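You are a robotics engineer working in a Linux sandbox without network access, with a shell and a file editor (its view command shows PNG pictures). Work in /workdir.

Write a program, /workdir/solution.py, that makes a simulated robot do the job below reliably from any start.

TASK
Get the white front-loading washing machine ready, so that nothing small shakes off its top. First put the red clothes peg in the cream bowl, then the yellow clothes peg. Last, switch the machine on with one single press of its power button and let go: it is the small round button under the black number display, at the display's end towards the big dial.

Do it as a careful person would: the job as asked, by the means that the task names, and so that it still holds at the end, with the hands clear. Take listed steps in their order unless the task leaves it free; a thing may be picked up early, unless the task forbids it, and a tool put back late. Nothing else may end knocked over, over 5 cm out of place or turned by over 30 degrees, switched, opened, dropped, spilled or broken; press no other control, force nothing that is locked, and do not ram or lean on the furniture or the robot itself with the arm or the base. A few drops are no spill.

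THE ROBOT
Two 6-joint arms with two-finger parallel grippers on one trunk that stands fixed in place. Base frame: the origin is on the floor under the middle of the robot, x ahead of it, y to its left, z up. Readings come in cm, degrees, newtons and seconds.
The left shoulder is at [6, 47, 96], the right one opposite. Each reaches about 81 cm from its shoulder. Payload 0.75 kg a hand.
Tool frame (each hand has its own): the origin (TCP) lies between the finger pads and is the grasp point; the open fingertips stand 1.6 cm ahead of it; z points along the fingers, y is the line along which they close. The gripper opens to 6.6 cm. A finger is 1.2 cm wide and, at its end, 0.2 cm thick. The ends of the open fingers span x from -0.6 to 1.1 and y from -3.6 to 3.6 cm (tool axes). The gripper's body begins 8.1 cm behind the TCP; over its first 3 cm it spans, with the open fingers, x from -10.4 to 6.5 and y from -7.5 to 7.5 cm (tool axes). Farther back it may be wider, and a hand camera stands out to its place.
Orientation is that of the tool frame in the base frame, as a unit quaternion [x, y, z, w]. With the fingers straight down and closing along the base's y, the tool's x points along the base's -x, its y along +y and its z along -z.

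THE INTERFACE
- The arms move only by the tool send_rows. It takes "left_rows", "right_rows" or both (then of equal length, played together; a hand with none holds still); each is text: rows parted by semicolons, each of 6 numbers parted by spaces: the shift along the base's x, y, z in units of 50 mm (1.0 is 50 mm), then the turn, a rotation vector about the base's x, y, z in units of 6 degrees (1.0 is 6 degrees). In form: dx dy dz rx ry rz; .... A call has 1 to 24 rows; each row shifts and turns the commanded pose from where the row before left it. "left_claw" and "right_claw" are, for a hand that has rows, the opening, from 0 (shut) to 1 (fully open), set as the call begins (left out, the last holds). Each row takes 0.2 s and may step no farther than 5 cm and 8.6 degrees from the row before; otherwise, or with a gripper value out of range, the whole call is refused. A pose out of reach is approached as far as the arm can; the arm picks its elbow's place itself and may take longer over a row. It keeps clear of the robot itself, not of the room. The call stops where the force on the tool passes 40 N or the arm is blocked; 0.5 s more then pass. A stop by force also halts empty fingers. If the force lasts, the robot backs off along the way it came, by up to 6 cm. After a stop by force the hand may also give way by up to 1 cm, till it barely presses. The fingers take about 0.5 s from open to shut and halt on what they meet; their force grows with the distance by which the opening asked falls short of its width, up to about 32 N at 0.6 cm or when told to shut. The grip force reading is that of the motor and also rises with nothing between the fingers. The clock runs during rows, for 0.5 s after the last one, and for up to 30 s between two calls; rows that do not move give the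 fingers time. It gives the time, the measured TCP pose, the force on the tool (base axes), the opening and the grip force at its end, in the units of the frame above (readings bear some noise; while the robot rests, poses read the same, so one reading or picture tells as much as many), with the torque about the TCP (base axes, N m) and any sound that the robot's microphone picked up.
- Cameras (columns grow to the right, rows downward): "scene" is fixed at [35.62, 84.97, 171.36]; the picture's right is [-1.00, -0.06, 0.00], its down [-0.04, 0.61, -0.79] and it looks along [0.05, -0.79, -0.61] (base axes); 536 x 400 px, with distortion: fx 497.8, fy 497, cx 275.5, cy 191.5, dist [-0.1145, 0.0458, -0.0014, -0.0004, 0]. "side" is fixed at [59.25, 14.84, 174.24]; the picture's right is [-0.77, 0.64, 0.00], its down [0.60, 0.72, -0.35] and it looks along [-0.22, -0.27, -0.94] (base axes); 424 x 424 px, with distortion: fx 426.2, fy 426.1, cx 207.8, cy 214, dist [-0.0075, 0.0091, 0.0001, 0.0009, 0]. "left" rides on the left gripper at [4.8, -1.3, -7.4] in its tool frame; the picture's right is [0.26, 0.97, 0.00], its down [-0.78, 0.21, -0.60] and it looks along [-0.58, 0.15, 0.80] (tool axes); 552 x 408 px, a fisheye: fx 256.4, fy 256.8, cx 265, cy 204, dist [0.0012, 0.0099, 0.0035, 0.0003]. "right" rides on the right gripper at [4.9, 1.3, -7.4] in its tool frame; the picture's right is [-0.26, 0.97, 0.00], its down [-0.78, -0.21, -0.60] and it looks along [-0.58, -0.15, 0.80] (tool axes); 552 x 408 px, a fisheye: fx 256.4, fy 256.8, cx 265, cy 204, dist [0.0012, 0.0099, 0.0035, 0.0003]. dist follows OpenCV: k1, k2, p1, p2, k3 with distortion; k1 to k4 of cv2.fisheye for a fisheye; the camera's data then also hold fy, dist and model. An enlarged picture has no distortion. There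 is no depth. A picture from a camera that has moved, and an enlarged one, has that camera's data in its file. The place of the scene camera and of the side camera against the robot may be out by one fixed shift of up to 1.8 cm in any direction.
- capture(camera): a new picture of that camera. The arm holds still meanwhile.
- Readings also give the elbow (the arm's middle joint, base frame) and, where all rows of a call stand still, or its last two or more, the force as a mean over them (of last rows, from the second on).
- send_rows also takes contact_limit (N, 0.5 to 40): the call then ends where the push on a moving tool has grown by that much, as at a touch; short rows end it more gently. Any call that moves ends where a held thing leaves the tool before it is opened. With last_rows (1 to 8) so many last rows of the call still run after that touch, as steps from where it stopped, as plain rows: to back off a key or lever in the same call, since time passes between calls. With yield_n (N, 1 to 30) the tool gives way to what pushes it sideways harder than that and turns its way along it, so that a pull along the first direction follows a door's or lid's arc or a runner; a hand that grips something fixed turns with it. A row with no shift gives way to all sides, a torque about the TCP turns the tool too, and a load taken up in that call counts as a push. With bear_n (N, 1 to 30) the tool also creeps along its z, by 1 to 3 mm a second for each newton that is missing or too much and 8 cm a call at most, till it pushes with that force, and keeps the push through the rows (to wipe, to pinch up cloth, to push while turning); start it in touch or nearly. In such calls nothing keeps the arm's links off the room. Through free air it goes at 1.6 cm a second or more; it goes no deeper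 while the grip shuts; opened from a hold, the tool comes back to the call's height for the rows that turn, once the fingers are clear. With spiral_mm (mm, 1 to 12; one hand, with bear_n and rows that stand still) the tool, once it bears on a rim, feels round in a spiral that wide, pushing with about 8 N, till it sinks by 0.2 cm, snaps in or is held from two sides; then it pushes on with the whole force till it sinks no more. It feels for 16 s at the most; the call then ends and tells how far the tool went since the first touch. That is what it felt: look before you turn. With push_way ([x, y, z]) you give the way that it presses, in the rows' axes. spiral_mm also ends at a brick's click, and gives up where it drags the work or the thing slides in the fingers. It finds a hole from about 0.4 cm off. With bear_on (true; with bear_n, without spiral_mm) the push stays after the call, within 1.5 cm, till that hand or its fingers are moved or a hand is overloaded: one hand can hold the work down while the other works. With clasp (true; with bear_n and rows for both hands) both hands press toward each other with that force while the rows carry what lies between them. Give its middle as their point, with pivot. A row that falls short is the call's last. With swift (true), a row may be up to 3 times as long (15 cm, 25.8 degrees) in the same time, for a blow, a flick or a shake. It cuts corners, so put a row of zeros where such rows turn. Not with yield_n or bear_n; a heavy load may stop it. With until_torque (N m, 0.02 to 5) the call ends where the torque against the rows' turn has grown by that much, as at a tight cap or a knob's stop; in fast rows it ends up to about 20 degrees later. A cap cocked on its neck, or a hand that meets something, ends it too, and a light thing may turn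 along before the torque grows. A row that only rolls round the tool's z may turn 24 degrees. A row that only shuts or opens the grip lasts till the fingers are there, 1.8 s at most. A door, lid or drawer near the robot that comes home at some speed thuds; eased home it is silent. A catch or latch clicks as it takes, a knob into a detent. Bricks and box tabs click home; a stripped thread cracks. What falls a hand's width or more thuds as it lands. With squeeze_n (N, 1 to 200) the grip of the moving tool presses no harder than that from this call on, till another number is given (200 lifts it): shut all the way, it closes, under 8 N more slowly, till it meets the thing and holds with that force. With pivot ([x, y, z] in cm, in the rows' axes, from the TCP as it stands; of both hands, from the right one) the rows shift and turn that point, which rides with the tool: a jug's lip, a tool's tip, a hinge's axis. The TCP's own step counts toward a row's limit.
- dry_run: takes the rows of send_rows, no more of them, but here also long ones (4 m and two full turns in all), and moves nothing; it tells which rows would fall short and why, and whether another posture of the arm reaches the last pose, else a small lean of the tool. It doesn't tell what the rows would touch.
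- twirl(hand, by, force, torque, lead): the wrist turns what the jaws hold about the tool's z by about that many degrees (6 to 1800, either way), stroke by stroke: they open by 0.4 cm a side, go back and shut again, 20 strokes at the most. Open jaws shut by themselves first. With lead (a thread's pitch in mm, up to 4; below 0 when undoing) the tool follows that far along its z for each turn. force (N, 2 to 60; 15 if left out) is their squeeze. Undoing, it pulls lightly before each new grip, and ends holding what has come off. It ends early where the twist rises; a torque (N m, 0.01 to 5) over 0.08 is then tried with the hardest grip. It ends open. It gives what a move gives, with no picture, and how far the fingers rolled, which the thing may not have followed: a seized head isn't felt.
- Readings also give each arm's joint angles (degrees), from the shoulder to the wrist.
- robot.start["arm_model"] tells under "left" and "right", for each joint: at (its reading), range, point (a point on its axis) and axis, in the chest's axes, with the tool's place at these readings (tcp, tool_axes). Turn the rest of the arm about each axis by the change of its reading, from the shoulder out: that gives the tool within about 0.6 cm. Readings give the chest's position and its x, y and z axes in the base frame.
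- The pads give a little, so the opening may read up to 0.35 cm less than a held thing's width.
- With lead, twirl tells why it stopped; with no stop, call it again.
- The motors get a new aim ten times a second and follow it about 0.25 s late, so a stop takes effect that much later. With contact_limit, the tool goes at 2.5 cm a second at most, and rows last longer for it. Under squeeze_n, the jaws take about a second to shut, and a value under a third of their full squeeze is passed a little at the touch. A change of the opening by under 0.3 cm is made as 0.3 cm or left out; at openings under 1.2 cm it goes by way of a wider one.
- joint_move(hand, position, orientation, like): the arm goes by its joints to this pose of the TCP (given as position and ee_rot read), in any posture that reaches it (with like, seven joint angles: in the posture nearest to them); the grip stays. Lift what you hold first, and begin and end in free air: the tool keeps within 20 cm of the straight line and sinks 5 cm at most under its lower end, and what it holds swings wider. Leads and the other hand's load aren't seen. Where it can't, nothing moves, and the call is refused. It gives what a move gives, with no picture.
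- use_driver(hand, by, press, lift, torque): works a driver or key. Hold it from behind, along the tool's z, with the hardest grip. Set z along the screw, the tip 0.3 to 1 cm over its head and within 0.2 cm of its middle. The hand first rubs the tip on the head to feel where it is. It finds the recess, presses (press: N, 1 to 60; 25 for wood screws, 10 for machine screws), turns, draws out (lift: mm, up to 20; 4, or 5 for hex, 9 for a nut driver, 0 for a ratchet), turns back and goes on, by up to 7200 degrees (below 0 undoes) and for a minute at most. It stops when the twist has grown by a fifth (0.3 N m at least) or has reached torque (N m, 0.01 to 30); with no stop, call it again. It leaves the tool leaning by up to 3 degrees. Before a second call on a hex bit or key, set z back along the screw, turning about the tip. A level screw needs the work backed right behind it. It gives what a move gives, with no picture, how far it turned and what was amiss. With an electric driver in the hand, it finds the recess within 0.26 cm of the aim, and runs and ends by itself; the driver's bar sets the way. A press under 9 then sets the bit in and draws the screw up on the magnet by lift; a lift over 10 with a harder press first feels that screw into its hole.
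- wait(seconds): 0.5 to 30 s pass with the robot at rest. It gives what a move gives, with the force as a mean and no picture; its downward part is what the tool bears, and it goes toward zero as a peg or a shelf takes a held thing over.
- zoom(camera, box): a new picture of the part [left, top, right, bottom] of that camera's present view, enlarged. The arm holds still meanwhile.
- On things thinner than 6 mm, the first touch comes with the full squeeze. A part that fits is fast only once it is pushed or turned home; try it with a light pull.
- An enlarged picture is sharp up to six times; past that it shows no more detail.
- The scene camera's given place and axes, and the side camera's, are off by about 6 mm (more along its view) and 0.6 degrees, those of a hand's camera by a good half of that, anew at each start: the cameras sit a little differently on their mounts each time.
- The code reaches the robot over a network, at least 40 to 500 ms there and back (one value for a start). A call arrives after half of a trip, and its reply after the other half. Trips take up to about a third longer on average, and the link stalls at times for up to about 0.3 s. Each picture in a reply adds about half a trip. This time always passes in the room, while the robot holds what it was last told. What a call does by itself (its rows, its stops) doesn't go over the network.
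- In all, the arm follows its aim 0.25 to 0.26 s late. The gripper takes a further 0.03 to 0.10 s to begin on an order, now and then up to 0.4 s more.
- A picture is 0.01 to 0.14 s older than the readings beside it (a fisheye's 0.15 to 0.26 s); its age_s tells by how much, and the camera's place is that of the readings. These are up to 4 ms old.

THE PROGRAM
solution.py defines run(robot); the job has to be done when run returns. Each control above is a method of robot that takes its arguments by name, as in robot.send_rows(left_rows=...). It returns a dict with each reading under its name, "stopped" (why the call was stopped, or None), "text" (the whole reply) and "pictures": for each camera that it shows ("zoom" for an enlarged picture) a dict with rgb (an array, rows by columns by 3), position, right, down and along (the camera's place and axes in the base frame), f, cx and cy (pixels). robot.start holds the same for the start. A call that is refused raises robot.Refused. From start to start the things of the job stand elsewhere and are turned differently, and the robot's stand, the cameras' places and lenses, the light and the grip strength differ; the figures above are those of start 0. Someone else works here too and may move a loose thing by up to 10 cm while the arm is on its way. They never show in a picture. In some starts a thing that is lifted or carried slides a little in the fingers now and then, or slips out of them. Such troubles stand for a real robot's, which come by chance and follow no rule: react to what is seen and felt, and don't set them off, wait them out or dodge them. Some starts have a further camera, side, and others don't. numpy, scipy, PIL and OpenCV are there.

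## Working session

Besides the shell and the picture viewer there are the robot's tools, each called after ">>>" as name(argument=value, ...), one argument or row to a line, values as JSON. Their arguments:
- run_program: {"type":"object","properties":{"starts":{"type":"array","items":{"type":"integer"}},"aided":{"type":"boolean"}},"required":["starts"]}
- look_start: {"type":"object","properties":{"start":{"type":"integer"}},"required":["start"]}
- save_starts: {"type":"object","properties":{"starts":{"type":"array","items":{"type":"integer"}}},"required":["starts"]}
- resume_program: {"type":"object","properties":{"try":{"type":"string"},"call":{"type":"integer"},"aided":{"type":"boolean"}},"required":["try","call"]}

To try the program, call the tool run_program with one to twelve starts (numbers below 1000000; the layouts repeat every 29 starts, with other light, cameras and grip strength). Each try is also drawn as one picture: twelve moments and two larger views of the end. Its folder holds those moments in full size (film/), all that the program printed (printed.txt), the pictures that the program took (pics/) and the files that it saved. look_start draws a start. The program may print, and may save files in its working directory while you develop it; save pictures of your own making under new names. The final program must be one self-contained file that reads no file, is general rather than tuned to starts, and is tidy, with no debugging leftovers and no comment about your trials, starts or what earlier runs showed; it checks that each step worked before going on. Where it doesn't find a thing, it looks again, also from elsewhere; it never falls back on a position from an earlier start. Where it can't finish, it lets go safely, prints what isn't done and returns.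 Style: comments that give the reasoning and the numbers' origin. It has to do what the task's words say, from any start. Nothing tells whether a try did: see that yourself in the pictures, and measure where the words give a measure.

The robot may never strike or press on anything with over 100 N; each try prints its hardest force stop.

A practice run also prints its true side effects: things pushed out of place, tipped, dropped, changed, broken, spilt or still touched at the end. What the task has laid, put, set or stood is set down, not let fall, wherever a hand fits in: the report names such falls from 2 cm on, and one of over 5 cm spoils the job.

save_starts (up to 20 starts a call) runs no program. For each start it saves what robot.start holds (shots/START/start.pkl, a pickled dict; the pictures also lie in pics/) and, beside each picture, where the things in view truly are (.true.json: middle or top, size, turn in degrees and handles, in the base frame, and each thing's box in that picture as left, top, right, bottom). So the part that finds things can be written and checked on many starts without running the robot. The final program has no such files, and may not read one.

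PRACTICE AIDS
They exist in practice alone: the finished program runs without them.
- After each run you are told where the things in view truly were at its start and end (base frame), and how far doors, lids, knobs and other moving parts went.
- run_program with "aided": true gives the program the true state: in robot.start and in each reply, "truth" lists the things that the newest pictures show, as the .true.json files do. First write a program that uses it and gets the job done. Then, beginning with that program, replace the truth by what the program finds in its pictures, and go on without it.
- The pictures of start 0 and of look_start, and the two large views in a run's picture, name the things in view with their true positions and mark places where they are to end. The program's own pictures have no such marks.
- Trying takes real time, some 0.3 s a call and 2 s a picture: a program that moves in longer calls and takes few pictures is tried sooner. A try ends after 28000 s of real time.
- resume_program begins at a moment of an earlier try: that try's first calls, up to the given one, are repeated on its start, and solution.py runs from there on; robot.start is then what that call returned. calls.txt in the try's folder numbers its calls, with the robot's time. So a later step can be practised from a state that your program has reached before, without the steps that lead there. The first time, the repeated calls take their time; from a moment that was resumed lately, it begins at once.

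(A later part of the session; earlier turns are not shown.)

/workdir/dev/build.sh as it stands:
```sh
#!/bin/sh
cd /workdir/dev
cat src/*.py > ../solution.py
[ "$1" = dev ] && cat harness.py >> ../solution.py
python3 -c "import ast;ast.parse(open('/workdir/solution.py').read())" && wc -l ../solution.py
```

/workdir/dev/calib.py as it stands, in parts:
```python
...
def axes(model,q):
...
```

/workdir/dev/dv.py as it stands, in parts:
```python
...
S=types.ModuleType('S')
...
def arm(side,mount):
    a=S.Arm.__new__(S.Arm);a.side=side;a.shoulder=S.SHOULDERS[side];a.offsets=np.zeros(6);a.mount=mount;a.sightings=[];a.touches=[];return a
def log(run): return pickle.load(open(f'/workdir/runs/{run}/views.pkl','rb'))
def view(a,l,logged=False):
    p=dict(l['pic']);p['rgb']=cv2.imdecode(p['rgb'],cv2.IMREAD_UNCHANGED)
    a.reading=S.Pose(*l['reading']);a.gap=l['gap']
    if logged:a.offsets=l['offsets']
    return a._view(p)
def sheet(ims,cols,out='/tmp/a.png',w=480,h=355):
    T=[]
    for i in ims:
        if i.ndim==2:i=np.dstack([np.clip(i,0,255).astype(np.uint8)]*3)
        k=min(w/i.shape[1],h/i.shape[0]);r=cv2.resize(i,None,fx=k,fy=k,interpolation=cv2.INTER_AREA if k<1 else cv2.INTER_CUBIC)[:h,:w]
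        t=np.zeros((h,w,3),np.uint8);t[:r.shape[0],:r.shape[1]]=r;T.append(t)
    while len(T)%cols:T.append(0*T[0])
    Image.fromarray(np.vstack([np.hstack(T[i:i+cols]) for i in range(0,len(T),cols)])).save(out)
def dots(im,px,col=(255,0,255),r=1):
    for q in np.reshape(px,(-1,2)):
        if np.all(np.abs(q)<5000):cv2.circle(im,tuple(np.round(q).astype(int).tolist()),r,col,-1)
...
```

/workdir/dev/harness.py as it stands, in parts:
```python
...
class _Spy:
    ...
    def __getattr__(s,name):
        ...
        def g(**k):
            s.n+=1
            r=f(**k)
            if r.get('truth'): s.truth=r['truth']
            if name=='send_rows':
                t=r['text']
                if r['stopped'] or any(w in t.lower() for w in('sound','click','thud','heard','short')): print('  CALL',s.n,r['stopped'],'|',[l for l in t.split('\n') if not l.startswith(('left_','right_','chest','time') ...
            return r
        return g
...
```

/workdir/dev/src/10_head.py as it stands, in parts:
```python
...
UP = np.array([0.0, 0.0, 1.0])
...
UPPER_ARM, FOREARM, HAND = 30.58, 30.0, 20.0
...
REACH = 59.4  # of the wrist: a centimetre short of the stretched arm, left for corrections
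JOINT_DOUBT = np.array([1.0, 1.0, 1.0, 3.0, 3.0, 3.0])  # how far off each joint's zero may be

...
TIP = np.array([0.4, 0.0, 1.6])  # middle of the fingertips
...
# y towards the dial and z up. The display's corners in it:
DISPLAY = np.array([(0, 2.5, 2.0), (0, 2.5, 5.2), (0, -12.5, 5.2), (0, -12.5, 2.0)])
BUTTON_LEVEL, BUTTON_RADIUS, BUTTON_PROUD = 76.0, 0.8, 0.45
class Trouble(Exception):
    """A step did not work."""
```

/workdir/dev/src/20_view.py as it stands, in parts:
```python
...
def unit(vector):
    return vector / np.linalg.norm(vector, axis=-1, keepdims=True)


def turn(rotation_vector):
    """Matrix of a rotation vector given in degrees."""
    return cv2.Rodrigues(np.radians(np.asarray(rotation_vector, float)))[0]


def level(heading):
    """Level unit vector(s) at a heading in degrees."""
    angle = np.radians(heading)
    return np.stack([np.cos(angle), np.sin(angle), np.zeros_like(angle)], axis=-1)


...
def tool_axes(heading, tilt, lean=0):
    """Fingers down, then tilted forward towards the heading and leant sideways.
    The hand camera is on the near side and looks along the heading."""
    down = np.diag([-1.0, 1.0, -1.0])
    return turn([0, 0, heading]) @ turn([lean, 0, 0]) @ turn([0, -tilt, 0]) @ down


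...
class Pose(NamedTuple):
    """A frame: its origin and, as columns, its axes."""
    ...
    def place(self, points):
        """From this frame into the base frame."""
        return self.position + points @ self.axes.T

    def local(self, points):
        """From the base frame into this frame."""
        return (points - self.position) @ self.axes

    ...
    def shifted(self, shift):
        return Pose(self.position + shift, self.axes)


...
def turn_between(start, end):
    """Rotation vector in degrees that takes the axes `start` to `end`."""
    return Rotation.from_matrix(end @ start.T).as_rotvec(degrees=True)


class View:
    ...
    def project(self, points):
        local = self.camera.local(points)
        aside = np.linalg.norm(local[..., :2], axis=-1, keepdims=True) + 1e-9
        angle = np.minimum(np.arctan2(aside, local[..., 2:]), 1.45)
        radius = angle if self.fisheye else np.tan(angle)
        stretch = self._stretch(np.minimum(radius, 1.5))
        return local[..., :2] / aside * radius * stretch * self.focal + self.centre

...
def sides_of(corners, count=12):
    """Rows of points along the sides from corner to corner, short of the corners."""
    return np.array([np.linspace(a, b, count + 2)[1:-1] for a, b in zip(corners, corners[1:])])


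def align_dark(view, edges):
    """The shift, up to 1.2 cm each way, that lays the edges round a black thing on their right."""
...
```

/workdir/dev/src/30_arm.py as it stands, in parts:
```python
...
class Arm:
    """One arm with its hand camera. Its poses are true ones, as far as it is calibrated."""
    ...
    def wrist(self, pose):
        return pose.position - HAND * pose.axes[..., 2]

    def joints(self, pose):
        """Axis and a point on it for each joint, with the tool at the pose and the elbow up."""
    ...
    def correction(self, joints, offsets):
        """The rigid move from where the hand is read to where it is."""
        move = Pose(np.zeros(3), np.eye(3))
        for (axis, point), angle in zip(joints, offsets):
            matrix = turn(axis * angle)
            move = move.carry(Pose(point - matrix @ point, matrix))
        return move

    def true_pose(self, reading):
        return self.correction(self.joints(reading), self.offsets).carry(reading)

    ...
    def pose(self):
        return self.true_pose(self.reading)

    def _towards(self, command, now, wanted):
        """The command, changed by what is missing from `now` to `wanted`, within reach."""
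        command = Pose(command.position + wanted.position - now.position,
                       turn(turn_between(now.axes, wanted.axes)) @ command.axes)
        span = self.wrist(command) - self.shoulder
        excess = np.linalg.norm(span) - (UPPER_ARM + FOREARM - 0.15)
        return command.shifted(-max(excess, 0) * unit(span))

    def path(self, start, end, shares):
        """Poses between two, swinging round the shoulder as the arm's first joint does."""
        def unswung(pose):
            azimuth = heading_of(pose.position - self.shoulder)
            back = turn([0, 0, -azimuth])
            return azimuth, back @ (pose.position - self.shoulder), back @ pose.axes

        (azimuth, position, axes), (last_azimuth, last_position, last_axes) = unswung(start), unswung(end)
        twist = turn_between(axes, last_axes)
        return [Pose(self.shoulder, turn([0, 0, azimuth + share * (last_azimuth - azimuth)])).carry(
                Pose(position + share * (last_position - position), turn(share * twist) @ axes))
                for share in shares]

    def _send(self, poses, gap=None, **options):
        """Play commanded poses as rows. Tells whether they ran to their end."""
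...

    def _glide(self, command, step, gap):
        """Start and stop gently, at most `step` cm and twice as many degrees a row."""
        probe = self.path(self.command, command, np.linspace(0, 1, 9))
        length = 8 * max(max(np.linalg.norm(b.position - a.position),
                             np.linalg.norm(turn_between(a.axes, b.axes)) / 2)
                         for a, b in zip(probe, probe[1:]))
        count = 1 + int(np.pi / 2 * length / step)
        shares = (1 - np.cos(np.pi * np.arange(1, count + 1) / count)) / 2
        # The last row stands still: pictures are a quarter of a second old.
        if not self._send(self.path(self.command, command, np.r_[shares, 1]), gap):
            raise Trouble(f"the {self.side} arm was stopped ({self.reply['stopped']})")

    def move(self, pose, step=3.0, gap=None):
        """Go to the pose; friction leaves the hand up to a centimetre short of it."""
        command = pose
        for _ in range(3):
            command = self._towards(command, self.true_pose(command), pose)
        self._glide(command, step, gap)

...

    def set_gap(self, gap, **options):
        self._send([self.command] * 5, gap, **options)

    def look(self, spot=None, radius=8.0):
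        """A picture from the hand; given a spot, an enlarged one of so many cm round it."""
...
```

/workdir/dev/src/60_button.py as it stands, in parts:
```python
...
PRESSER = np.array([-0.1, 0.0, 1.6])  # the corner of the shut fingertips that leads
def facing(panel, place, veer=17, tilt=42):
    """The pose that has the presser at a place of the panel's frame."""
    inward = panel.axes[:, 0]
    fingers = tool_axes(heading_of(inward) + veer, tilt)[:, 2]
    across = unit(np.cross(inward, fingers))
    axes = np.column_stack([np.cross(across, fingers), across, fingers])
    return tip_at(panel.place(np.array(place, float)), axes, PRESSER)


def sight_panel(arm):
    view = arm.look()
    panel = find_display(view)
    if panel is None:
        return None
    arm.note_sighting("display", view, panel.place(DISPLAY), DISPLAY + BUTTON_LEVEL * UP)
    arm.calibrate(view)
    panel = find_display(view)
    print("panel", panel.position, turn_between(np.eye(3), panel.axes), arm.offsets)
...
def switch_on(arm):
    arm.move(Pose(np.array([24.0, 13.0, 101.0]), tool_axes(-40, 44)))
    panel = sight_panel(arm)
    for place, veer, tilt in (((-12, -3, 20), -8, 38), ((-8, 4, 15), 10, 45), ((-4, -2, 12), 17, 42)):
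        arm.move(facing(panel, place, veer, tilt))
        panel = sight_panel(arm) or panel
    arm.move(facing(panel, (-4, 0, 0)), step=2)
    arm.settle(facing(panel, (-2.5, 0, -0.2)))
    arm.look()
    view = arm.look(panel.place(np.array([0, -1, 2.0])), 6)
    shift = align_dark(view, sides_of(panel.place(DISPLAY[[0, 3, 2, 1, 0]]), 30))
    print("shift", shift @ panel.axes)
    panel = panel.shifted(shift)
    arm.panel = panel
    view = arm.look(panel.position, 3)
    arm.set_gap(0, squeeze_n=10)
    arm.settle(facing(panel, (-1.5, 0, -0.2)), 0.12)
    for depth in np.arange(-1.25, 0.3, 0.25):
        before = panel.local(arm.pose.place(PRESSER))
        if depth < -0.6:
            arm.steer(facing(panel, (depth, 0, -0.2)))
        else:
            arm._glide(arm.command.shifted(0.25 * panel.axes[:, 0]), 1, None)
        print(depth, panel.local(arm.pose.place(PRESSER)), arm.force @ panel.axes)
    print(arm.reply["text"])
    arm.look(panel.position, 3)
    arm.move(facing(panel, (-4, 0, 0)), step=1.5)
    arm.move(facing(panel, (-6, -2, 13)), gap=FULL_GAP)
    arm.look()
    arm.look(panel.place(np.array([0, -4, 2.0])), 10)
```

>>> run_program(
  starts=[4,7,14],
)

```text
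start 4: the program ran to its end; ended at 42 s after 29 calls; force stops 1, the hardest at 40 N; side effects: none; picture: runs/008_start4/film.png
truly, at the start (base frame, cm): clothes peg middle [50.9, -22.6, 85.5], turned 38.0 degrees; crumb bowl middle [62.9, -10.5, 88.2], turned 139.0 degrees; clothes peg middle [56.0, -2.5, 85.5], turned 50.0 degrees; washing machine power button middle [35.6, -4.5, 76.0], slid to -0.0 (shut 0.0, open 0.2); clothes peg jaw middle [50.5, -21.9, 85.5], turned to -0.0 degrees (shut 0.0, open 14.0); right laundry drawer middle [47.3, -43.0, 129.6], slid to 0.0 (shut 0.0, open 21.8); washing machine program dial middle [46.0, 7.0, 77.6], turned to 0.0 degrees (shut 0.0, open 315.0); washing machine start button middle [28.2, -11.9, 76.0], slid to -0.0 (shut 0.0, open 0.2); clothes peg jaw middle [55.5, -1.9, 85.5], turned to -0.0 degrees (shut 0.0, open 14.0); washing powder box middle [68.9, 12.4, 97.5], turned -135.0 degrees
truly, at the end (base frame, cm): clothes peg middle [50.9, -22.6, 85.5], turned 38.0 degrees; crumb bowl middle [62.9, -10.5, 88.2], turned 139.0 degrees; clothes peg middle [56.0, -2.5, 85.5], turned 50.0 degrees; washing machine power button middle [35.6, -4.5, 76.0], slid to -0.0 (shut 0.0, open 0.2); washing machine program dial middle [46.0, 7.0, 77.6], turned to 0.0 degrees (shut 0.0, open 315.0); clothes peg jaw middle [55.5, -1.9, 85.5], turned to -0.0 degrees (shut 0.0, open 14.0); clothes peg jaw middle [50.5, -21.9, 85.5], turned to -0.0 degrees (shut 0.0, open 14.0); washing machine soap drawer middle [65.2, 13.3, 77.0], slid to 0.0 (shut 0.0, open 20.0); right laundry drawer middle [47.3, -43.0, 129.6], slid to 0.0 (shut 0.0, open 21.8); washing machine door middle [46.1, 6.0, 44.2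], turned to 0.0 degrees (shut 0.0, open 130.0); washing powder box middle [68.9, 12.4, 97.5], turned -135.0 degrees
truly, parts that move: washing machine power button slides from 0 (shut) to 2 (open) mm: -0 at the start, -0 to -0 on the way, -0 at the end; clothes peg jaw turns from 0 (shut) to 14 (open) degrees: -0 at the start, -0 to -0 on the way, -0 at the end; right laundry drawer slides from 0 (shut) to 218 (open) mm: 0 at the start, 0 to 0 on the way, 0 at the end; washing machine program dial turns from 0 (shut) to 315 (open) degrees: 0 at the start, 0 to 0 on the way, 0 at the end; washing machine start button slides from 0 (shut) to 2 (open) mm: -0 at the start, -0 to -0 on the way, -0 at the end; clothes peg jaw turns from 0 (shut) to 14 (open) degrees: -0 at the start, -0 to -0 on the way, -0 at the end; washing machine soap drawer slides from 0 (shut) to 200 (open) mm: 0 at the start, 0 to 0 on the way, 0 at the end; washing machine door turns from 0 (shut) to 130 (open) degrees: 0 at the start, 0 to 0 on the way, 0 at the end
panel [35.17 -7.75 75.8 ] [ -2.63  -1.82 -52.33] [ 0.    0.16  0.16 -0.3   0.56  0.12]
panel [35.49 -6.33 76.01] [ -1.3   -3.11 -48.09] [ 0.   -0.1  -0.   -0.73  1.52  0.05]
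panel [34.8  -5.96 75.96] [ -0.76  -0.92 -48.93] [ 0.   -0.3  -0.22 -1.4   2.43  0.23]
panel [34.54 -6.01 75.97] [ -0.98  -0.87 -47.95] [ 0.   -0.08 -0.26 -2.18  2.04  0.24]
shift [-0.75  0.19  1.34]
-1.25 [-1.67 -0.03 -0.28] [-5.82  2.96 -5.7 ]
-1.0 [-0.86 -0.3   0.55] [-8.27  3.82 -0.6 ]
-0.75 [-0.42 -0.07  0.87] [-13.     3.51   5.4 ]
-0.5 [-0.14 -0.17  1.03] [-14.67   5.68   7.3 ]
-0.25 [ 0.07 -0.17  1.  ] [-23.58   8.2    9.3 ]
0.0 [ 0.09 -0.16  0.99] [-32.79   9.78  14.  ]
  CALL 29 stopped in row 2 (left hand): the force on the tool passed its limit at 40 N (the readings are from after the stop); the commanded pose is now the measured one | ["left joints allow a turn about the tool's z of: [100.0, -100.0]", 'stops so far: 1, the hardest at 40 N', 'stopped in row 2 (left hand): the force on the tool passed its limit at 40 N (the readings are from after the stop); the commanded pose is now the measured one']
Traceback (most recent call last):
  File "solution.py", line 570, in run
    try: _run0(spy)
         ~~~~~^^^^^
  File "solution.py", line 541, in run
    switch_on(left)
    ~~~~~~~~~^^^^^^
  File "solution.py", line 529, in switch_on
    arm._glide(arm.command.shifted(0.25 * panel.axes[:, 0]), 1, None)
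    ~~~~~~~~~~^^^^^^^^^^^^^^^^^^^^^^^^^^^^^^^^^^^^^^^^^^^^^^^^^^^^^^^
  File "solution.py", line 328, in _glide
    raise Trouble(f"the {self.side} arm was stopped ({self.reply['stopped']})")
<run_path>.Trouble: the left arm was stopped (stopped in row 2 (left hand): the force on the tool passed its limit at 40 N (the readings are from after the stop); the commanded pose is now the measured one)

calls 29 views 9

start 7: the program ran to its end; ended at 40 s after 31 calls; force stops 1, the hardest at 40 N; side effects: none; picture: runs/008_start7/film.png
truly, at the start (base frame, cm): clothes peg middle [52.3, -28.8, 85.5], turned -57.0 degrees; crumb bowl middle [66.7, -22.7, 88.2], turned 44.0 degrees; clothes peg middle [56.4, -15.9, 85.5], turned -124.0 degrees; washing machine power button middle [39.2, -1.0, 76.0], slid to -0.0 (shut 0.0, open 0.2); right laundry drawer middle [50.8, -39.5, 129.6], slid to 0.0 (shut 0.0, open 21.8); washing machine start button middle [31.7, -8.4, 76.0], slid to -0.0 (shut 0.0, open 0.2); washing machine program dial middle [49.5, 10.6, 77.6], turned to 0.0 degrees (shut 0.0, open 315.0); clothes peg jaw middle [53.0, -28.4, 85.5], turned to -0.0 degrees (shut 0.0, open 14.0); clothes peg jaw middle [57.0, -16.5, 85.5], turned to -0.0 degrees (shut 0.0, open 14.0)
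truly, at the end (base frame, cm): clothes peg middle [52.3, -28.8, 85.5], turned -57.0 degrees; crumb bowl middle [66.7, -22.7, 88.2], turned 44.0 degrees; clothes peg middle [56.4, -15.9, 85.5], turned -124.0 degrees; washing machine power button middle [39.2, -1.0, 76.0], slid to -0.0 (shut 0.0, open 0.2); washing machine program dial middle [49.5, 10.6, 77.6], turned to 0.0 degrees (shut 0.0, open 315.0); clothes peg jaw middle [57.0, -16.5, 85.5], turned to -0.0 degrees (shut 0.0, open 14.0); right laundry drawer middle [50.8, -39.5, 129.6], slid to 0.0 (shut 0.0, open 21.8); clothes peg jaw middle [53.0, -28.4, 85.5], turned to -0.0 degrees (shut 0.0, open 14.0); washing machine soap drawer middle [68.8, 16.9, 77.0], slid to 0.0 (shut 0.0, open 20.0); washing machine door middle [49.6, 9.5, 44.2], turned to 0.0 degrees (shut 0.0, open 130.0); washing powder box middle [76.2, 5.9, 97.5], turned -135.0 degrees
truly, parts that move: washing machine power button slides from 0 (shut) to 2 (open) mm: -0 at the start, -0 to -0 on the way, -0 at the end; right laundry drawer slides from 0 (shut) to 218 (open) mm: 0 at the start, 0 to 0 on the way, 0 at the end; washing machine start button slides from 0 (shut) to 2 (open) mm: -0 at the start, -0 to -0 on the way, -0 at the end; washing machine program dial turns from 0 (shut) to 315 (open) degrees: 0 at the start, 0 to 0 on the way, 0 at the end; clothes peg jaw turns from 0 (shut) to 14 (open) degrees: -0 at the start, -0 to -0 on the way, -0 at the end; clothes peg jaw turns from 0 (shut) to 14 (open) degrees: -0 at the start, -0 to -0 on the way, -0 at the end; washing machine soap drawer slides from 0 (shut) to 200 (open) mm: 0 at the start, 0 to 0 on the way, 0 at the end; washing machine door turns from 0 (shut) to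 130 (open) degrees: 0 at the start, 0 to 0 on the way, 0 at the end
panel [38.55 -1.2  75.67] [ -2.2   -1.52 -38.46] [ 0.   -0.23 -0.24  0.84 -0.6   0.14]
panel [39.61 -1.12 75.78] [ -2.27  -0.15 -41.22] [ 0.   -0.38 -0.3   1.85 -0.06  0.61]
panel [40.65 -0.91 75.84] [ -1.82  -1.11 -45.23] [-0.    0.08 -0.2   4.35 -0.38  1.33]
panel [40.53 -0.79 75.94] [ -1.43  -1.33 -44.05] [-0.    0.23 -0.27  4.33 -0.52  1.11]
shift [-0.24  0.85  1.34]
-1.25 [-1.53 -0.04 -0.09] [ 4.16 -0.85 -6.2 ]
-1.0 [-0.97 -0.17  0.49] [-8.99  3.54 -0.7 ]
-0.75 [-0.43 -0.27  0.97] [-16.39   5.43   6.8 ]
-0.5 [-0.31 -0.29  0.94] [-26.2    6.79  10.1 ]
-0.25 [-0.28 -0.27  0.94] [-36.09   7.23  15.2 ]
  CALL 31 stopped in row 2 (left hand): the force on the tool passed its limit at 40 N (the readings are from after the stop); the commanded pose is now the measured one | ["left joints allow a turn about the tool's z of: [250.0, -100.0]", 'stops so far: 1, the hardest at 40 N', 'stopped in row 2 (left hand): the force on the tool passed its limit at 40 N (the readings are from after the stop); the commanded pose is now the measured one']
Traceback (most recent call last):
  File "solution.py", line 570, in run
    try: _run0(spy)
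         ~~~~~^^^^^
  File "solution.py", line 541, in run
    switch_on(left)
    ~~~~~~~~~^^^^^^
  File "solution.py", line 529, in switch_on
    arm._glide(arm.command.shifted(0.25 * panel.axes[:, 0]), 1, None)
    ~~~~~~~~~~^^^^^^^^^^^^^^^^^^^^^^^^^^^^^^^^^^^^^^^^^^^^^^^^^^^^^^^
  File "solution.py", line 328, in _glide
    raise Trouble(f"the {self.side} arm was stopped ({self.reply['stopped']})")
<run_path>.Trouble: the left arm was stopped (stopped in row 2 (left hand): the force on the tool passed its limit at 40 N (the readings are from after the stop); the commanded pose is now the measured one)

calls 31 views 9

start 14: the program ran to its end; ended at 33 s after 27 calls; force stops 1, the hardest at 40 N; side effects: none; picture: runs/008_start14/film.png
truly, at the start (base frame, cm): clothes peg middle [47.3, -26.6, 85.5], turned 102.0 degrees; crumb bowl middle [72.8, -22.1, 88.2], turned -58.0 degrees; clothes peg middle [49.5, -20.6, 85.5], turned -62.0 degrees; washing machine power button middle [39.2, -1.0, 76.0], slid to -0.0 (shut 0.0, open 0.2); clothes peg jaw middle [46.5, -26.6, 85.5], turned to -0.0 degrees (shut 0.0, open 14.0); right laundry drawer middle [50.8, -39.5, 129.6], slid to 0.0 (shut 0.0, open 21.8); clothes peg jaw middle [50.3, -20.3, 85.5], turned to -0.0 degrees (shut 0.0, open 14.0); washing machine start button middle [31.7, -8.4, 76.0], slid to -0.0 (shut 0.0, open 0.2)
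truly, at the end (base frame, cm): clothes peg middle [47.3, -26.6, 85.5], turned 102.0 degrees; crumb bowl middle [72.8, -22.1, 88.2], turned -58.0 degrees; clothes peg middle [49.5, -20.6, 85.5], turned -62.0 degrees; washing machine power button middle [39.2, -1.0, 76.0], slid to -0.0 (shut 0.0, open 0.2); washing machine program dial middle [49.5, 10.6, 77.6], turned to 0.0 degrees (shut 0.0, open 315.0); clothes peg jaw middle [50.3, -20.3, 85.5], turned to -0.0 degrees (shut 0.0, open 14.0); clothes peg jaw middle [46.5, -26.6, 85.5], turned to -0.0 degrees (shut 0.0, open 14.0); right laundry drawer middle [50.8, -39.5, 129.6], slid to 0.0 (shut 0.0, open 21.8); washing machine soap drawer middle [68.8, 16.9, 77.0], slid to 0.0 (shut 0.0, open 20.0); washing machine door middle [49.6, 9.5, 44.2], turned to 0.0 degrees (shut 0.0, open 130.0); washing powder box middle [75.0, 7.0, 97.5], turned -135.0 degrees
truly, parts that move: washing machine power button slides from 0 (shut) to 2 (open) mm: -0 at the start, -0 to -0 on the way, -0 at the end; clothes peg jaw turns from 0 (shut) to 14 (open) degrees: -0 at the start, -0 to -0 on the way, -0 at the end; right laundry drawer slides from 0 (shut) to 218 (open) mm: 0 at the start, 0 to 0 on the way, 0 at the end; clothes peg jaw turns from 0 (shut) to 14 (open) degrees: -0 at the start, -0 to -0 on the way, -0 at the end; washing machine start button slides from 0 (shut) to 2 (open) mm: -0 at the start, -0 to -0 on the way, -0 at the end; washing machine program dial turns from 0 (shut) to 315 (open) degrees: 0 at the start, 0 to 0 on the way, 0 at the end; washing machine soap drawer slides from 0 (shut) to 200 (open) mm: 0 at the start, 0 to 0 on the way, 0 at the end; washing machine door turns from 0 (shut) to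 130 (open) degrees: 0 at the start, 0 to 0 on the way, 0 at the end
panel [39.79 -2.74 75.95] [ -1.65  -2.54 -46.77] [0.   0.09 0.1  0.01 0.4  0.21]
panel [39.23 -2.37 76.05] [ -0.47  -2.45 -44.89] [ 0.   -0.07  0.05 -0.96  0.33  0.77]
panel [39.12 -2.15 76.01] [ -0.82  -1.6  -47.04] [-0.   -0.12 -0.09 -0.98  0.78  1.3 ]
panel [38.88 -2.14 76.03] [ -0.46  -1.34 -45.8 ] [-0.    0.07 -0.17 -1.27  0.55  1.08]
shift [-0.7   0.82  1.34]
-1.25 [-1.6  -0.03 -0.35] [-0.35 -0.08 -6.6 ]
-1.0 [-1.03  0.14  0.11] [-5.74  0.98 -1.3 ]
-0.75 [-0.5  -0.14  0.61] [-11.93   3.65   2.6 ]
-0.5 [-0.17 -0.19  0.9 ] [-12.57   4.14   4.1 ]
-0.25 [ 0.11 -0.2   1.12] [-17.96   4.77   7.3 ]
0.0 [ 0.13 -0.19  1.12] [-32.56   6.97  13.5 ]
  CALL 27 stopped in row 2 (left hand): the force on the tool passed its limit at 40 N (the readings are from after the stop); the commanded pose is now the measured one | ["left joints allow a turn about the tool's z of: [250.0, -100.0]", 'stops so far: 1, the hardest at 40 N', 'stopped in row 2 (left hand): the force on the tool passed its limit at 40 N (the readings are from after the stop); the commanded pose is now the measured one']
Traceback (most recent call last):
  File "solution.py", line 570, in run
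    try: _run0(spy)
         ~~~~~^^^^^
  File "solution.py", line 541, in run
    switch_on(left)
    ~~~~~~~~~^^^^^^
  File "solution.py", line 529, in switch_on
    arm._glide(arm.command.shifted(0.25 * panel.axes[:, 0]), 1, None)
    ~~~~~~~~~~^^^^^^^^^^^^^^^^^^^^^^^^^^^^^^^^^^^^^^^^^^^^^^^^^^^^^^^
  File "solution.py", line 328, in _glide
    raise Trouble(f"the {self.side} arm was stopped ({self.reply['stopped']})")
<run_path>.Trouble: the left arm was stopped (stopped in row 2 (left hand): the force on the tool passed its limit at 40 N (the readings are from after the stop); the commanded pose is now the measured one)

calls 27 views 9
```

```bash
cd /workdir/dev; sed -i 's/DISPLAY\[\[0, 3, 2, 1, 0\]\]/DISPLAY[[0, 1, 2, 3, 0]]/' src/60_button.py; python3 - <<'EOF'
from dv import *
P={4:([34.54,-6.01,75.97],-47.95),7:([40.53,-0.79,75.94],-44.05),14:([38.88,-2.14,76.03],-45.8)}
ims=[]
for s in P:
    L=log(f'008_start{s}');a=arm('left',L[0]['mount']);p=S.Pose(np.array(P[s][0]),S.turn([0,0,P[s][1]]))
    for k in (3,4,6,8):
        v=view(a,L[k],True);e=S.sides_of(p.place(S.DISPLAY[[0,1,2,3,0]]),30);sh=S.align_dark(v,e) if k<8 else sh;print(s,k,sh@p.axes)
        im=v.rgb.copy();dots(im,v.project(e+sh));c=S.level(np.arange(0,360,30.));dots(im,v.project(p.place(np.c_[-.45+0*c[:,0],.8*c[:,:2]])+sh),(255,0,0));ims.append(im)
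sheet(ims,4)
EOF
cat > src/90_run.py <<'EOF'
def lag(arm):
    J=np.array([np.r_[np.radians(1)*np.cross(a,arm.reading.position-p),a] for a,p in arm.joints(arm.reading)]).T
    return np.linalg.solve(J,np.r_[arm.command.position-arm.reading.position,turn_between(arm.reading.axes,arm.command.axes)])
def probe(arm,pose,way):
    arm.move(pose);base=arm.command
    for d in (-3,-2,-1,-.5,-.25,0,.25,.5,.25,0,-.25,-.5,-1,-3,0,-3,0):
        arm._glide(base.shifted(d*way),1.0,None)
        print('%5.2f'%d,arm.reading.place(TIP)-arm.command.place(TIP),lag(arm),arm.force)
def run(robot):
    left, right = Arm(robot, "left"), Arm(robot, "right")
    left.move(Pose(np.array([24.0, 13.0, 101.0]), tool_axes(-40, 44)))
    probe(left,facing(Pose(np.array([39.,-1,76]),turn([0,0,-45])),(-5,0,0)),level(-45))
    left.move(Pose(np.array([26.0, 23.0, 101.0]), tool_axes(-40, 44)))
    probe(right,Pose(np.array([54,-22,92.]),tool_axes(40,30)),-UP)
EOF
./build.sh dev
```

```text
4 3 [-0.1   0.33  0.4 ]
4 4 [-0.09  0.11  0.2 ]
4 6 [-0.33  0.05  0.2 ]
4 8 [-0.33  0.05  0.2 ]
7 3 [-0.25  0.17  0.24]
7 4 [0.26 0.5  0.14]
7 6 [-0.19  0.34  0.14]
7 8 [-0.19  0.34  0.14]
14 3 [-0.28  0.14  0.3 ]
14 4 [-0.18  0.07  0.2 ]
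14 6 [-0.27  0.07  0.2 ]
14 8 [-0.27  0.07  0.2 ]
584 ../solution.py
```

View /tmp/a.png

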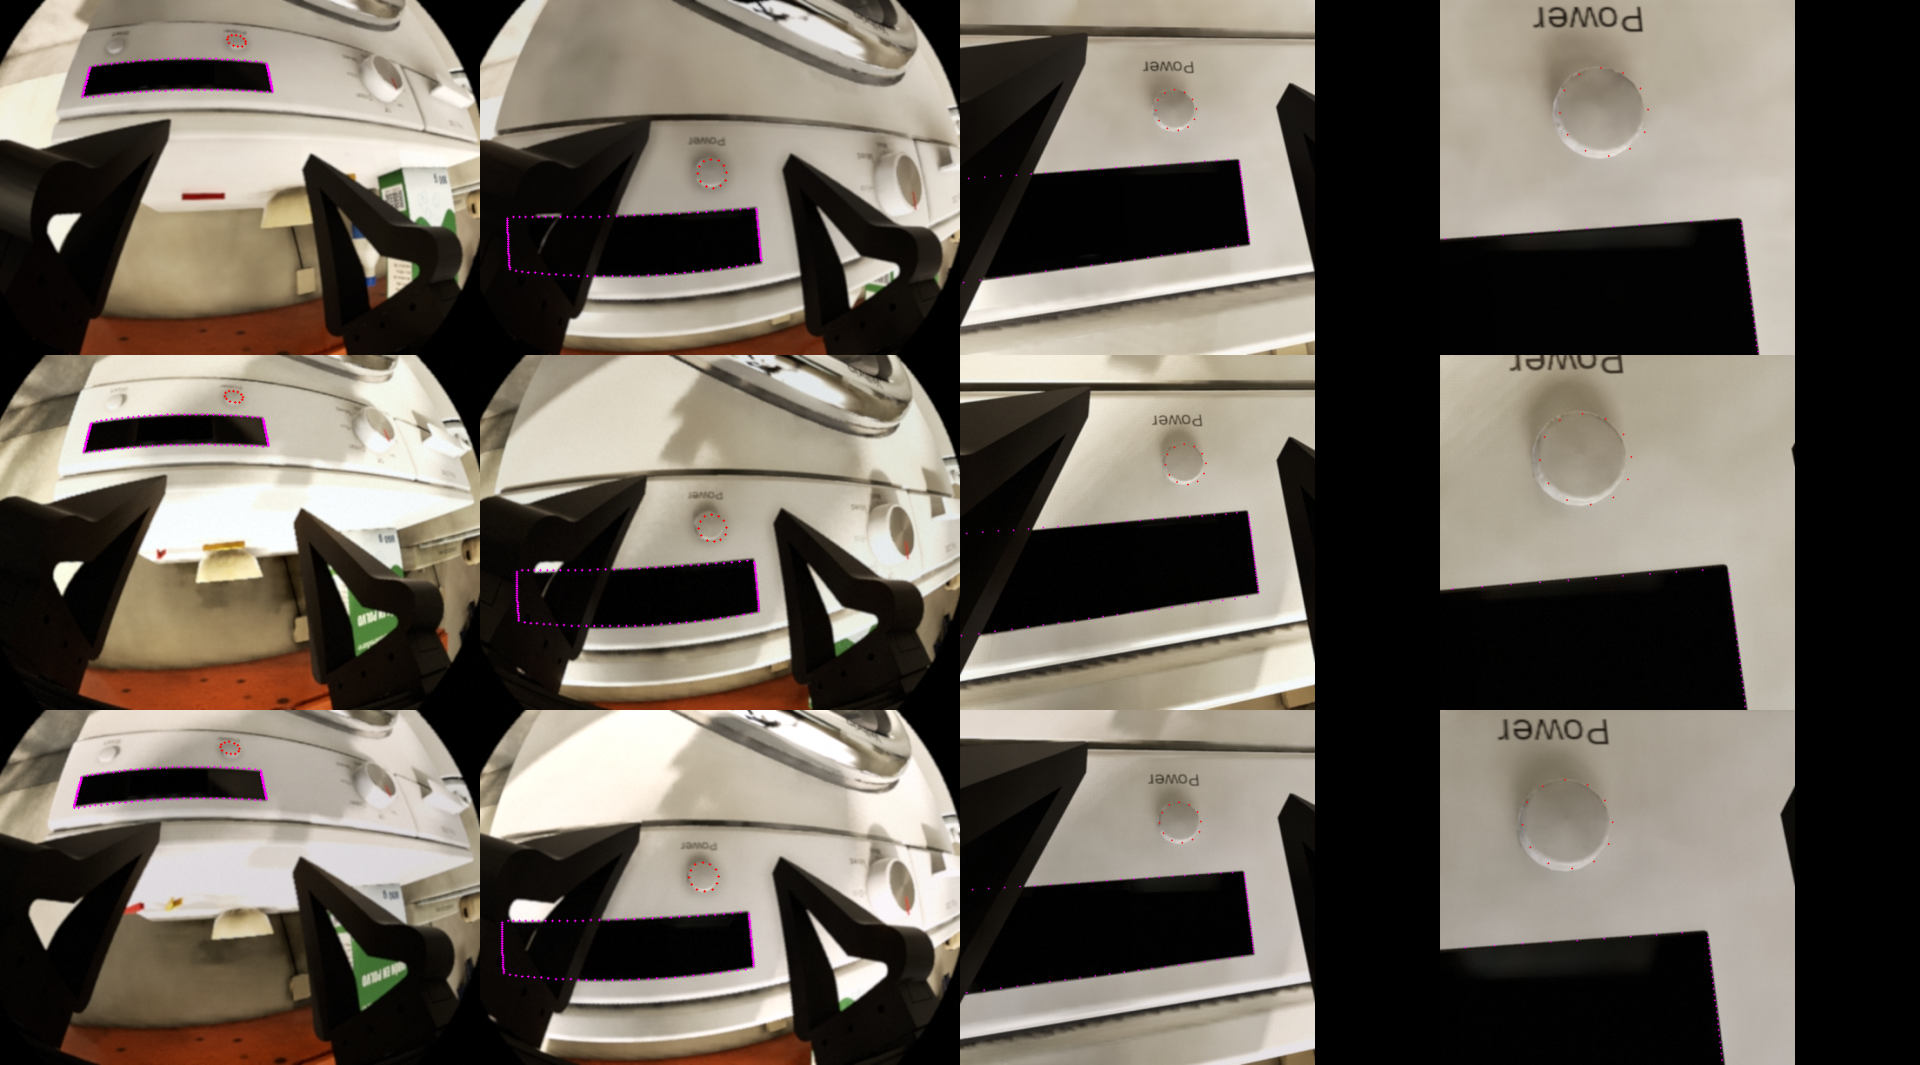

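>>> run_program(
  starts=[14],
)

```text
start 14: the program ran to its end; ended at 59 s after 38 calls; force stops 0; side effects: none; picture: runs/009_start14/film.png
truly, at the start (base frame, cm): clothes peg middle [47.3, -26.6, 85.5], turned 102.0 degrees; crumb bowl middle [72.8, -22.1, 88.2], turned -58.0 degrees; clothes peg middle [49.5, -20.6, 85.5], turned -62.0 degrees; washing machine power button middle [39.2, -1.0, 76.0], slid to -0.0 (shut 0.0, open 0.2); clothes peg jaw middle [46.5, -26.6, 85.5], turned to -0.0 degrees (shut 0.0, open 14.0); right laundry drawer middle [50.8, -39.5, 129.6], slid to 0.0 (shut 0.0, open 21.8); clothes peg jaw middle [50.3, -20.3, 85.5], turned to -0.0 degrees (shut 0.0, open 14.0); washing machine start button middle [31.7, -8.4, 76.0], slid to -0.0 (shut 0.0, open 0.2)
truly, at the end (base frame, cm): clothes peg middle [47.3, -26.6, 85.5], turned 102.0 degrees; crumb bowl middle [72.8, -22.1, 88.2], turned -58.0 degrees; clothes peg middle [49.5, -20.6, 85.5], turned -62.0 degrees; washing machine power button middle [39.2, -1.0, 76.0], slid to -0.0 (shut 0.0, open 0.2); clothes peg jaw middle [50.3, -20.3, 85.5], turned to -0.0 degrees (shut 0.0, open 14.0); clothes peg jaw middle [46.5, -26.6, 85.5], turned to -0.0 degrees (shut 0.0, open 14.0); washing machine start button middle [31.7, -8.4, 76.0], slid to -0.0 (shut 0.0, open 0.2); washing machine program dial middle [49.5, 10.6, 77.6], turned to 0.0 degrees (shut 0.0, open 315.0); washing powder box middle [75.0, 7.0, 97.5], turned -135.0 degrees; right laundry drawer middle [50.8, -39.5, 129.6], slid to 0.0 (shut 0.0, open 21.8); bleach bottle middle [89.1, 4.2, 97.5], turned -135.0 degrees; washing machine soap drawer middle [68.8, 16.9, 77.0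], slid to 0.0 (shut 0.0, open 20.0)
truly, parts that move: washing machine power button slides from 0 (shut) to 2 (open) mm: -0 at the start, -0 to -0 on the way, -0 at the end; clothes peg jaw turns from 0 (shut) to 14 (open) degrees: -0 at the start, -0 to -0 on the way, -0 at the end; right laundry drawer slides from 0 (shut) to 218 (open) mm: 0 at the start, 0 to 0 on the way, 0 at the end; clothes peg jaw turns from 0 (shut) to 14 (open) degrees: -0 at the start, -0 to -0 on the way, -0 at the end; washing machine start button slides from 0 (shut) to 2 (open) mm: -0 at the start, -0 to -0 on the way, -0 at the end; washing machine program dial turns from 0 (shut) to 315 (open) degrees: 0 at the start, 0 to 0 on the way, 0 at the end; washing machine door turns from 0 (shut) to 130 (open) degrees: 0 at the start, 0 to 0 on the way, 0 at the end; washing machine soap drawer slides from 0 (shut) to 200 (open) mm: 0 at the start, 0 to 0 on the way, 0 at the end
 0.06] [ 0.47  0.69 -1.59 -1.84 -0.52  1.93] [-6.7 11.5  6.3]
-0.25 [-0.42  0.56  0.05] [ 0.33  0.76 -1.71 -1.86 -0.37  1.87] [-5.9 11.5  7.2]
 0.00 [-0.46  0.49  0.03] [ 0.42  0.68 -1.58 -1.71 -0.41  1.78] [-5.8 12.2  7. ]
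 0.25 [-0.53  0.5  -0.1 ] [ 0.54  0.51 -1.7  -2.44 -0.53  2.65] [-6.3 12.4  6.3]
 0.50 [-0.5   0.48 -0.08] [ 0.41  0.57 -1.68 -2.33 -0.25  2.36] [-7.1 11.5  6.6]
 0.25 [-0.31  0.28 -0.08] [ 0.29  0.27 -1.   -1.59 -0.24  1.54] [-1.   0.8  3.5]
 0.00 [-0.13  0.07 -0.07] [ 0.22 -0.03 -0.46 -1.67 -0.32  1.7 ] [ 2.6 -5.1  2. ]
-0.25 [-0.11  0.22 -0.32] [ 0.14 -0.29 -0.57 -2.07 -0.31  2.16] [ 3.1 -7.3 -0.6]
-0.50 [-0.17  0.31 -0.59] [ 0.08 -0.55 -0.56 -1.9  -0.12  1.84] [ 4.5 -7.3 -2.1]
-1.00 [-0.2   0.49 -1.03] [-0.01 -1.07 -0.56 -2.08 -0.    1.93] [  5.9 -10.3  -6.2]
-3.00 [-0.35  0.6  -1.42] [ 0.08 -1.59 -0.47 -1.78  0.    1.74] [  6.7 -12.4 -10.4]
 0.00 [-0.52  0.51 -0.06] [ 0.51  0.57 -1.71 -2.34 -0.53  2.52] [-6.2 11.7  7.2]
-3.00 [-0.4   0.54 -1.39] [ 0.16 -1.57 -0.4  -1.53  0.01  1.44] [  6.3 -12.  -11.2]
 0.00 [-0.39  0.51 -0.01] [ 0.34  0.59 -1.6  -2.2  -0.42  2.2 ] [-6.6 11.7  6.2]
-3.00 [-0.58 -0.22 -1.96] [ 0.32 -1.57 -0.73 -1.25 -0.47  1.4 ] [-4.  -1.4 -9.5]
-2.00 [-0.26 -0.11 -0.81] [ 0.3  -0.77 -0.02 -1.01 -0.75  0.96] [11.7  5.4  2.6]
-1.00 [-0.29 -0.08 -0.27] [ 0.31 -0.05 -0.32 -1.33 -0.5   1.54] [8.9 4.6 4.1]
-0.50 [-0.14 -0.03  0.23] [ 0.29  0.27  0.05 -1.16 -0.7   1.23] [6.  2.4 6. ]
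-0.25 [-0.2  -0.02  0.32] [ 0.31  0.48 -0.17 -1.4  -0.58  1.46] [4.9 2.7 7. ]
 0.00 [-0.24 -0.05  0.37] [ 0.33  0.61 -0.26 -1.41 -0.62  1.49] [3.9 2.1 6.6]
 0.25 [-0.25 -0.06  0.34] [ 0.33  0.66 -0.44 -1.49 -0.39  1.58] [3.5 3.  6.5]
 0.50 [-0.29 -0.07  0.29] [ 0.32  0.64 -0.49 -1.5  -0.44  1.59] [ 1.8 -0.1  6.1]
 0.25 [-0.3  -0.08  0.01] [ 0.34  0.4  -0.65 -1.61 -0.16  1.74] [0.3 0.1 3.6]
 0.00 [-0.38 -0.09 -0.28] [ 0.32  0.19 -0.82 -1.68 -0.05  1.89] [-8.2 -3.2 -0.6]
-0.25 [-0.45 -0.15 -0.58] [ 0.36 -0.11 -0.82 -1.68 -0.23  1.87] [-10.9  -3.7  -2.8]
-0.50 [-0.58 -0.18 -0.88] [ 0.35 -0.22 -1.17 -1.77  0.01  1.98] [-11.4  -5.5  -3.6]
-1.00 [-0.58 -0.23 -1.28] [ 0.36 -0.66 -1.18 -1.63  0.09  1.89] [-9.5 -5.2 -5.5]
-3.00 [-0.59 -0.21 -2.35] [ 0.31 -1.93 -0.92 -1.38 -0.04  1.57] [-2.7 -0.9 -9.1]
 0.00 [-0.18 -0.1   0.11] [ 0.35  0.3  -0.24 -1.3  -0.46  1.44] [5.4 1.8 6.6]
-3.00 [-0.63 -0.25 -2.26] [ 0.34 -1.77 -1.   -1.37 -0.13  1.57] [-2.4 -0.9 -9.3]
 0.00 [-0.23 -0.05  0.22] [ 0.33  0.48 -0.37 -1.5  -0.39  1.59] [4.6 3.6 6.7]
calls 38 views 0
```

```bash
cd /workdir/dev
python3 - <<'EOF'
s=open('src/30_arm.py').read()
a=s.index('    def _towards');b=s.index('    def path')
s=s[:a]+'''    def command_for(self, pose):
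        """The reading at which the hand truly has this pose."""
        command = pose
        for _ in range(3):
            result = self.true_pose(command)
            command = Pose(command.position + pose.position - result.position,
                           turn(turn_between(result.axes, pose.axes)) @ command.axes)
        return command

    def _within_reach(self, command):
        span = self.wrist(command) - self.shoulder
        excess = np.linalg.norm(span) - (UPPER_ARM + FOREARM - 0.15)
        return command.shifted(-max(excess, 0) * unit(span))

'''+s[b:]
a=s.index('    def _glide');b=s.index('    def set_gap')
s=s[:a]+'''    def _glide(self, commands, step, gap=None):
        """Start and stop gently at each command, at most `step` cm and twice as many degrees a row."""
        poses = [self.command]
        for command in map(self._within_reach, commands):
            probe = self.path(poses[-1], command, np.linspace(0, 1, 9))
            length = 8 * max(max(np.linalg.norm(b.position - a.position),
                                 np.linalg.norm(turn_between(a.axes, b.axes)) / 2)
                             for a, b in zip(probe, probe[1:]))
            count = 1 + int(np.pi / 2 * length / step)
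            shares = (1 - np.cos(np.pi * np.arange(1, count + 1) / count)) / 2
            # A last row stands still, since the arm and its pictures are a quarter of a second late.
            poses += self.path(poses[-1], command, np.r_[shares, 1])
        if not self._send(poses[1:], gap):
            raise Trouble(f"the {self.side} arm was stopped ({self.reply['stopped']})")

    def move(self, *poses, step=3.0, gap=None):
        """Go through the poses. Friction leaves the hand short of each, and by up to SAG below."""
        self._glide([self.command_for(pose) for pose in poses], step, gap)

    def advance(self, shift, step=1.0):
        """Shift the command. Tells how far the fingertips followed, along the shift."""
        before = self.pose.place(TIP)
        self._glide([self.command.shifted(shift)], step)
        return (self.pose.place(TIP) - before) @ unit(shift)

    def approach(self, pose, run_up, within=0.15):
        """Come exactly to the pose, at the end of a straight run-up.

        Where friction leaves a joint depends on the way it came, so small corrections go
        astray. But the same run-up gives the same miss, which the next one can allow for,
        and further steps in its direction are followed truly."""
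        command = self.command_for(pose)
        for _ in range(4):
            self._glide([command.shifted(-run_up), command], step=1.5)
            miss = pose.place(TIP) - self.pose.place(TIP)
            if np.linalg.norm(miss) < within:
                break
            command = command.shifted(miss)
        if np.linalg.norm(miss) > 0.8:
            raise Trouble(f"the {self.side} arm does not get to its aim")

'''+s[b:]
open('src/30_arm.py','w').write(s)
s=open('src/10_head.py').read()
s=s.replace("JOINT_DOUBT =","SAG = 2.3  # how far friction and weight can leave a rising hand below its command\nJOINT_DOUBT =")
s=s.replace("[(0, 2.5, 2.0), (0, 2.5, 5.2), (0, -12.5, 5.2), (0, -12.5, 2.0)]","[(0, 2.55, 2.0), (0, 2.55, 5.2), (0, -12.45, 5.2), (0, -12.45, 2.0)]")
open('src/10_head.py','w').write(s)
s=open('src/60_button.py').read()
a=s.index('    arm.move(facing(panel, (-4, 0, 0)), step=2)');b=s.index('    print(arm.reply["text"])')
s=s[:a]+'''    inward = panel.axes[:, 0]
    arm.approach(facing(panel, (-2.2, 0, -0.2)), 3 * inward, 0.3)
    view = arm.look(panel.place(np.array([0, -1, 2.0])), 6)
    shift = align_dark(view, sides_of(panel.place(DISPLAY[[0, 1, 2, 3, 0]]), 30))
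    print("shift", shift @ panel.axes)
    panel = panel.shifted(shift)
    arm.set_gap(0, squeeze_n=10)
    arm.approach(facing(panel, (-1.2, 0, -0.2)), 3 * inward)
    lost = 0
    for k in range(12):
        lost += 0.2 - arm.advance(0.2 * inward)
        print(round(lost, 2), panel.local(arm.pose.place(PRESSER)), arm.force @ panel.axes)
        if lost > 0.35:
            break
'''+s[b:].replace('    print(arm.reply["text"])\n','')
open('src/60_button.py','w').write(s)
s=open('harness.py').read()
s=s.replace("""[l for l in t.split('\\n') if not l.startswith(('left_','right_','chest','time'))]""","""[l for l in t.split('\\n') if not l.startswith(('left_','right_','chest','time','left joints','right joints','stop'))],[x for x in r if not x.startswith(('left_','right_','chest','time','text','stopped','truth'))]""")
open('harness.py','w').write(s)
EOF
cat > src/90_run.py <<'EOF'
def run(robot):
    left = Arm(robot, "left")
    switch_on(left)
EOF
./build.sh dev
```

```text
586 ../solution.py
```

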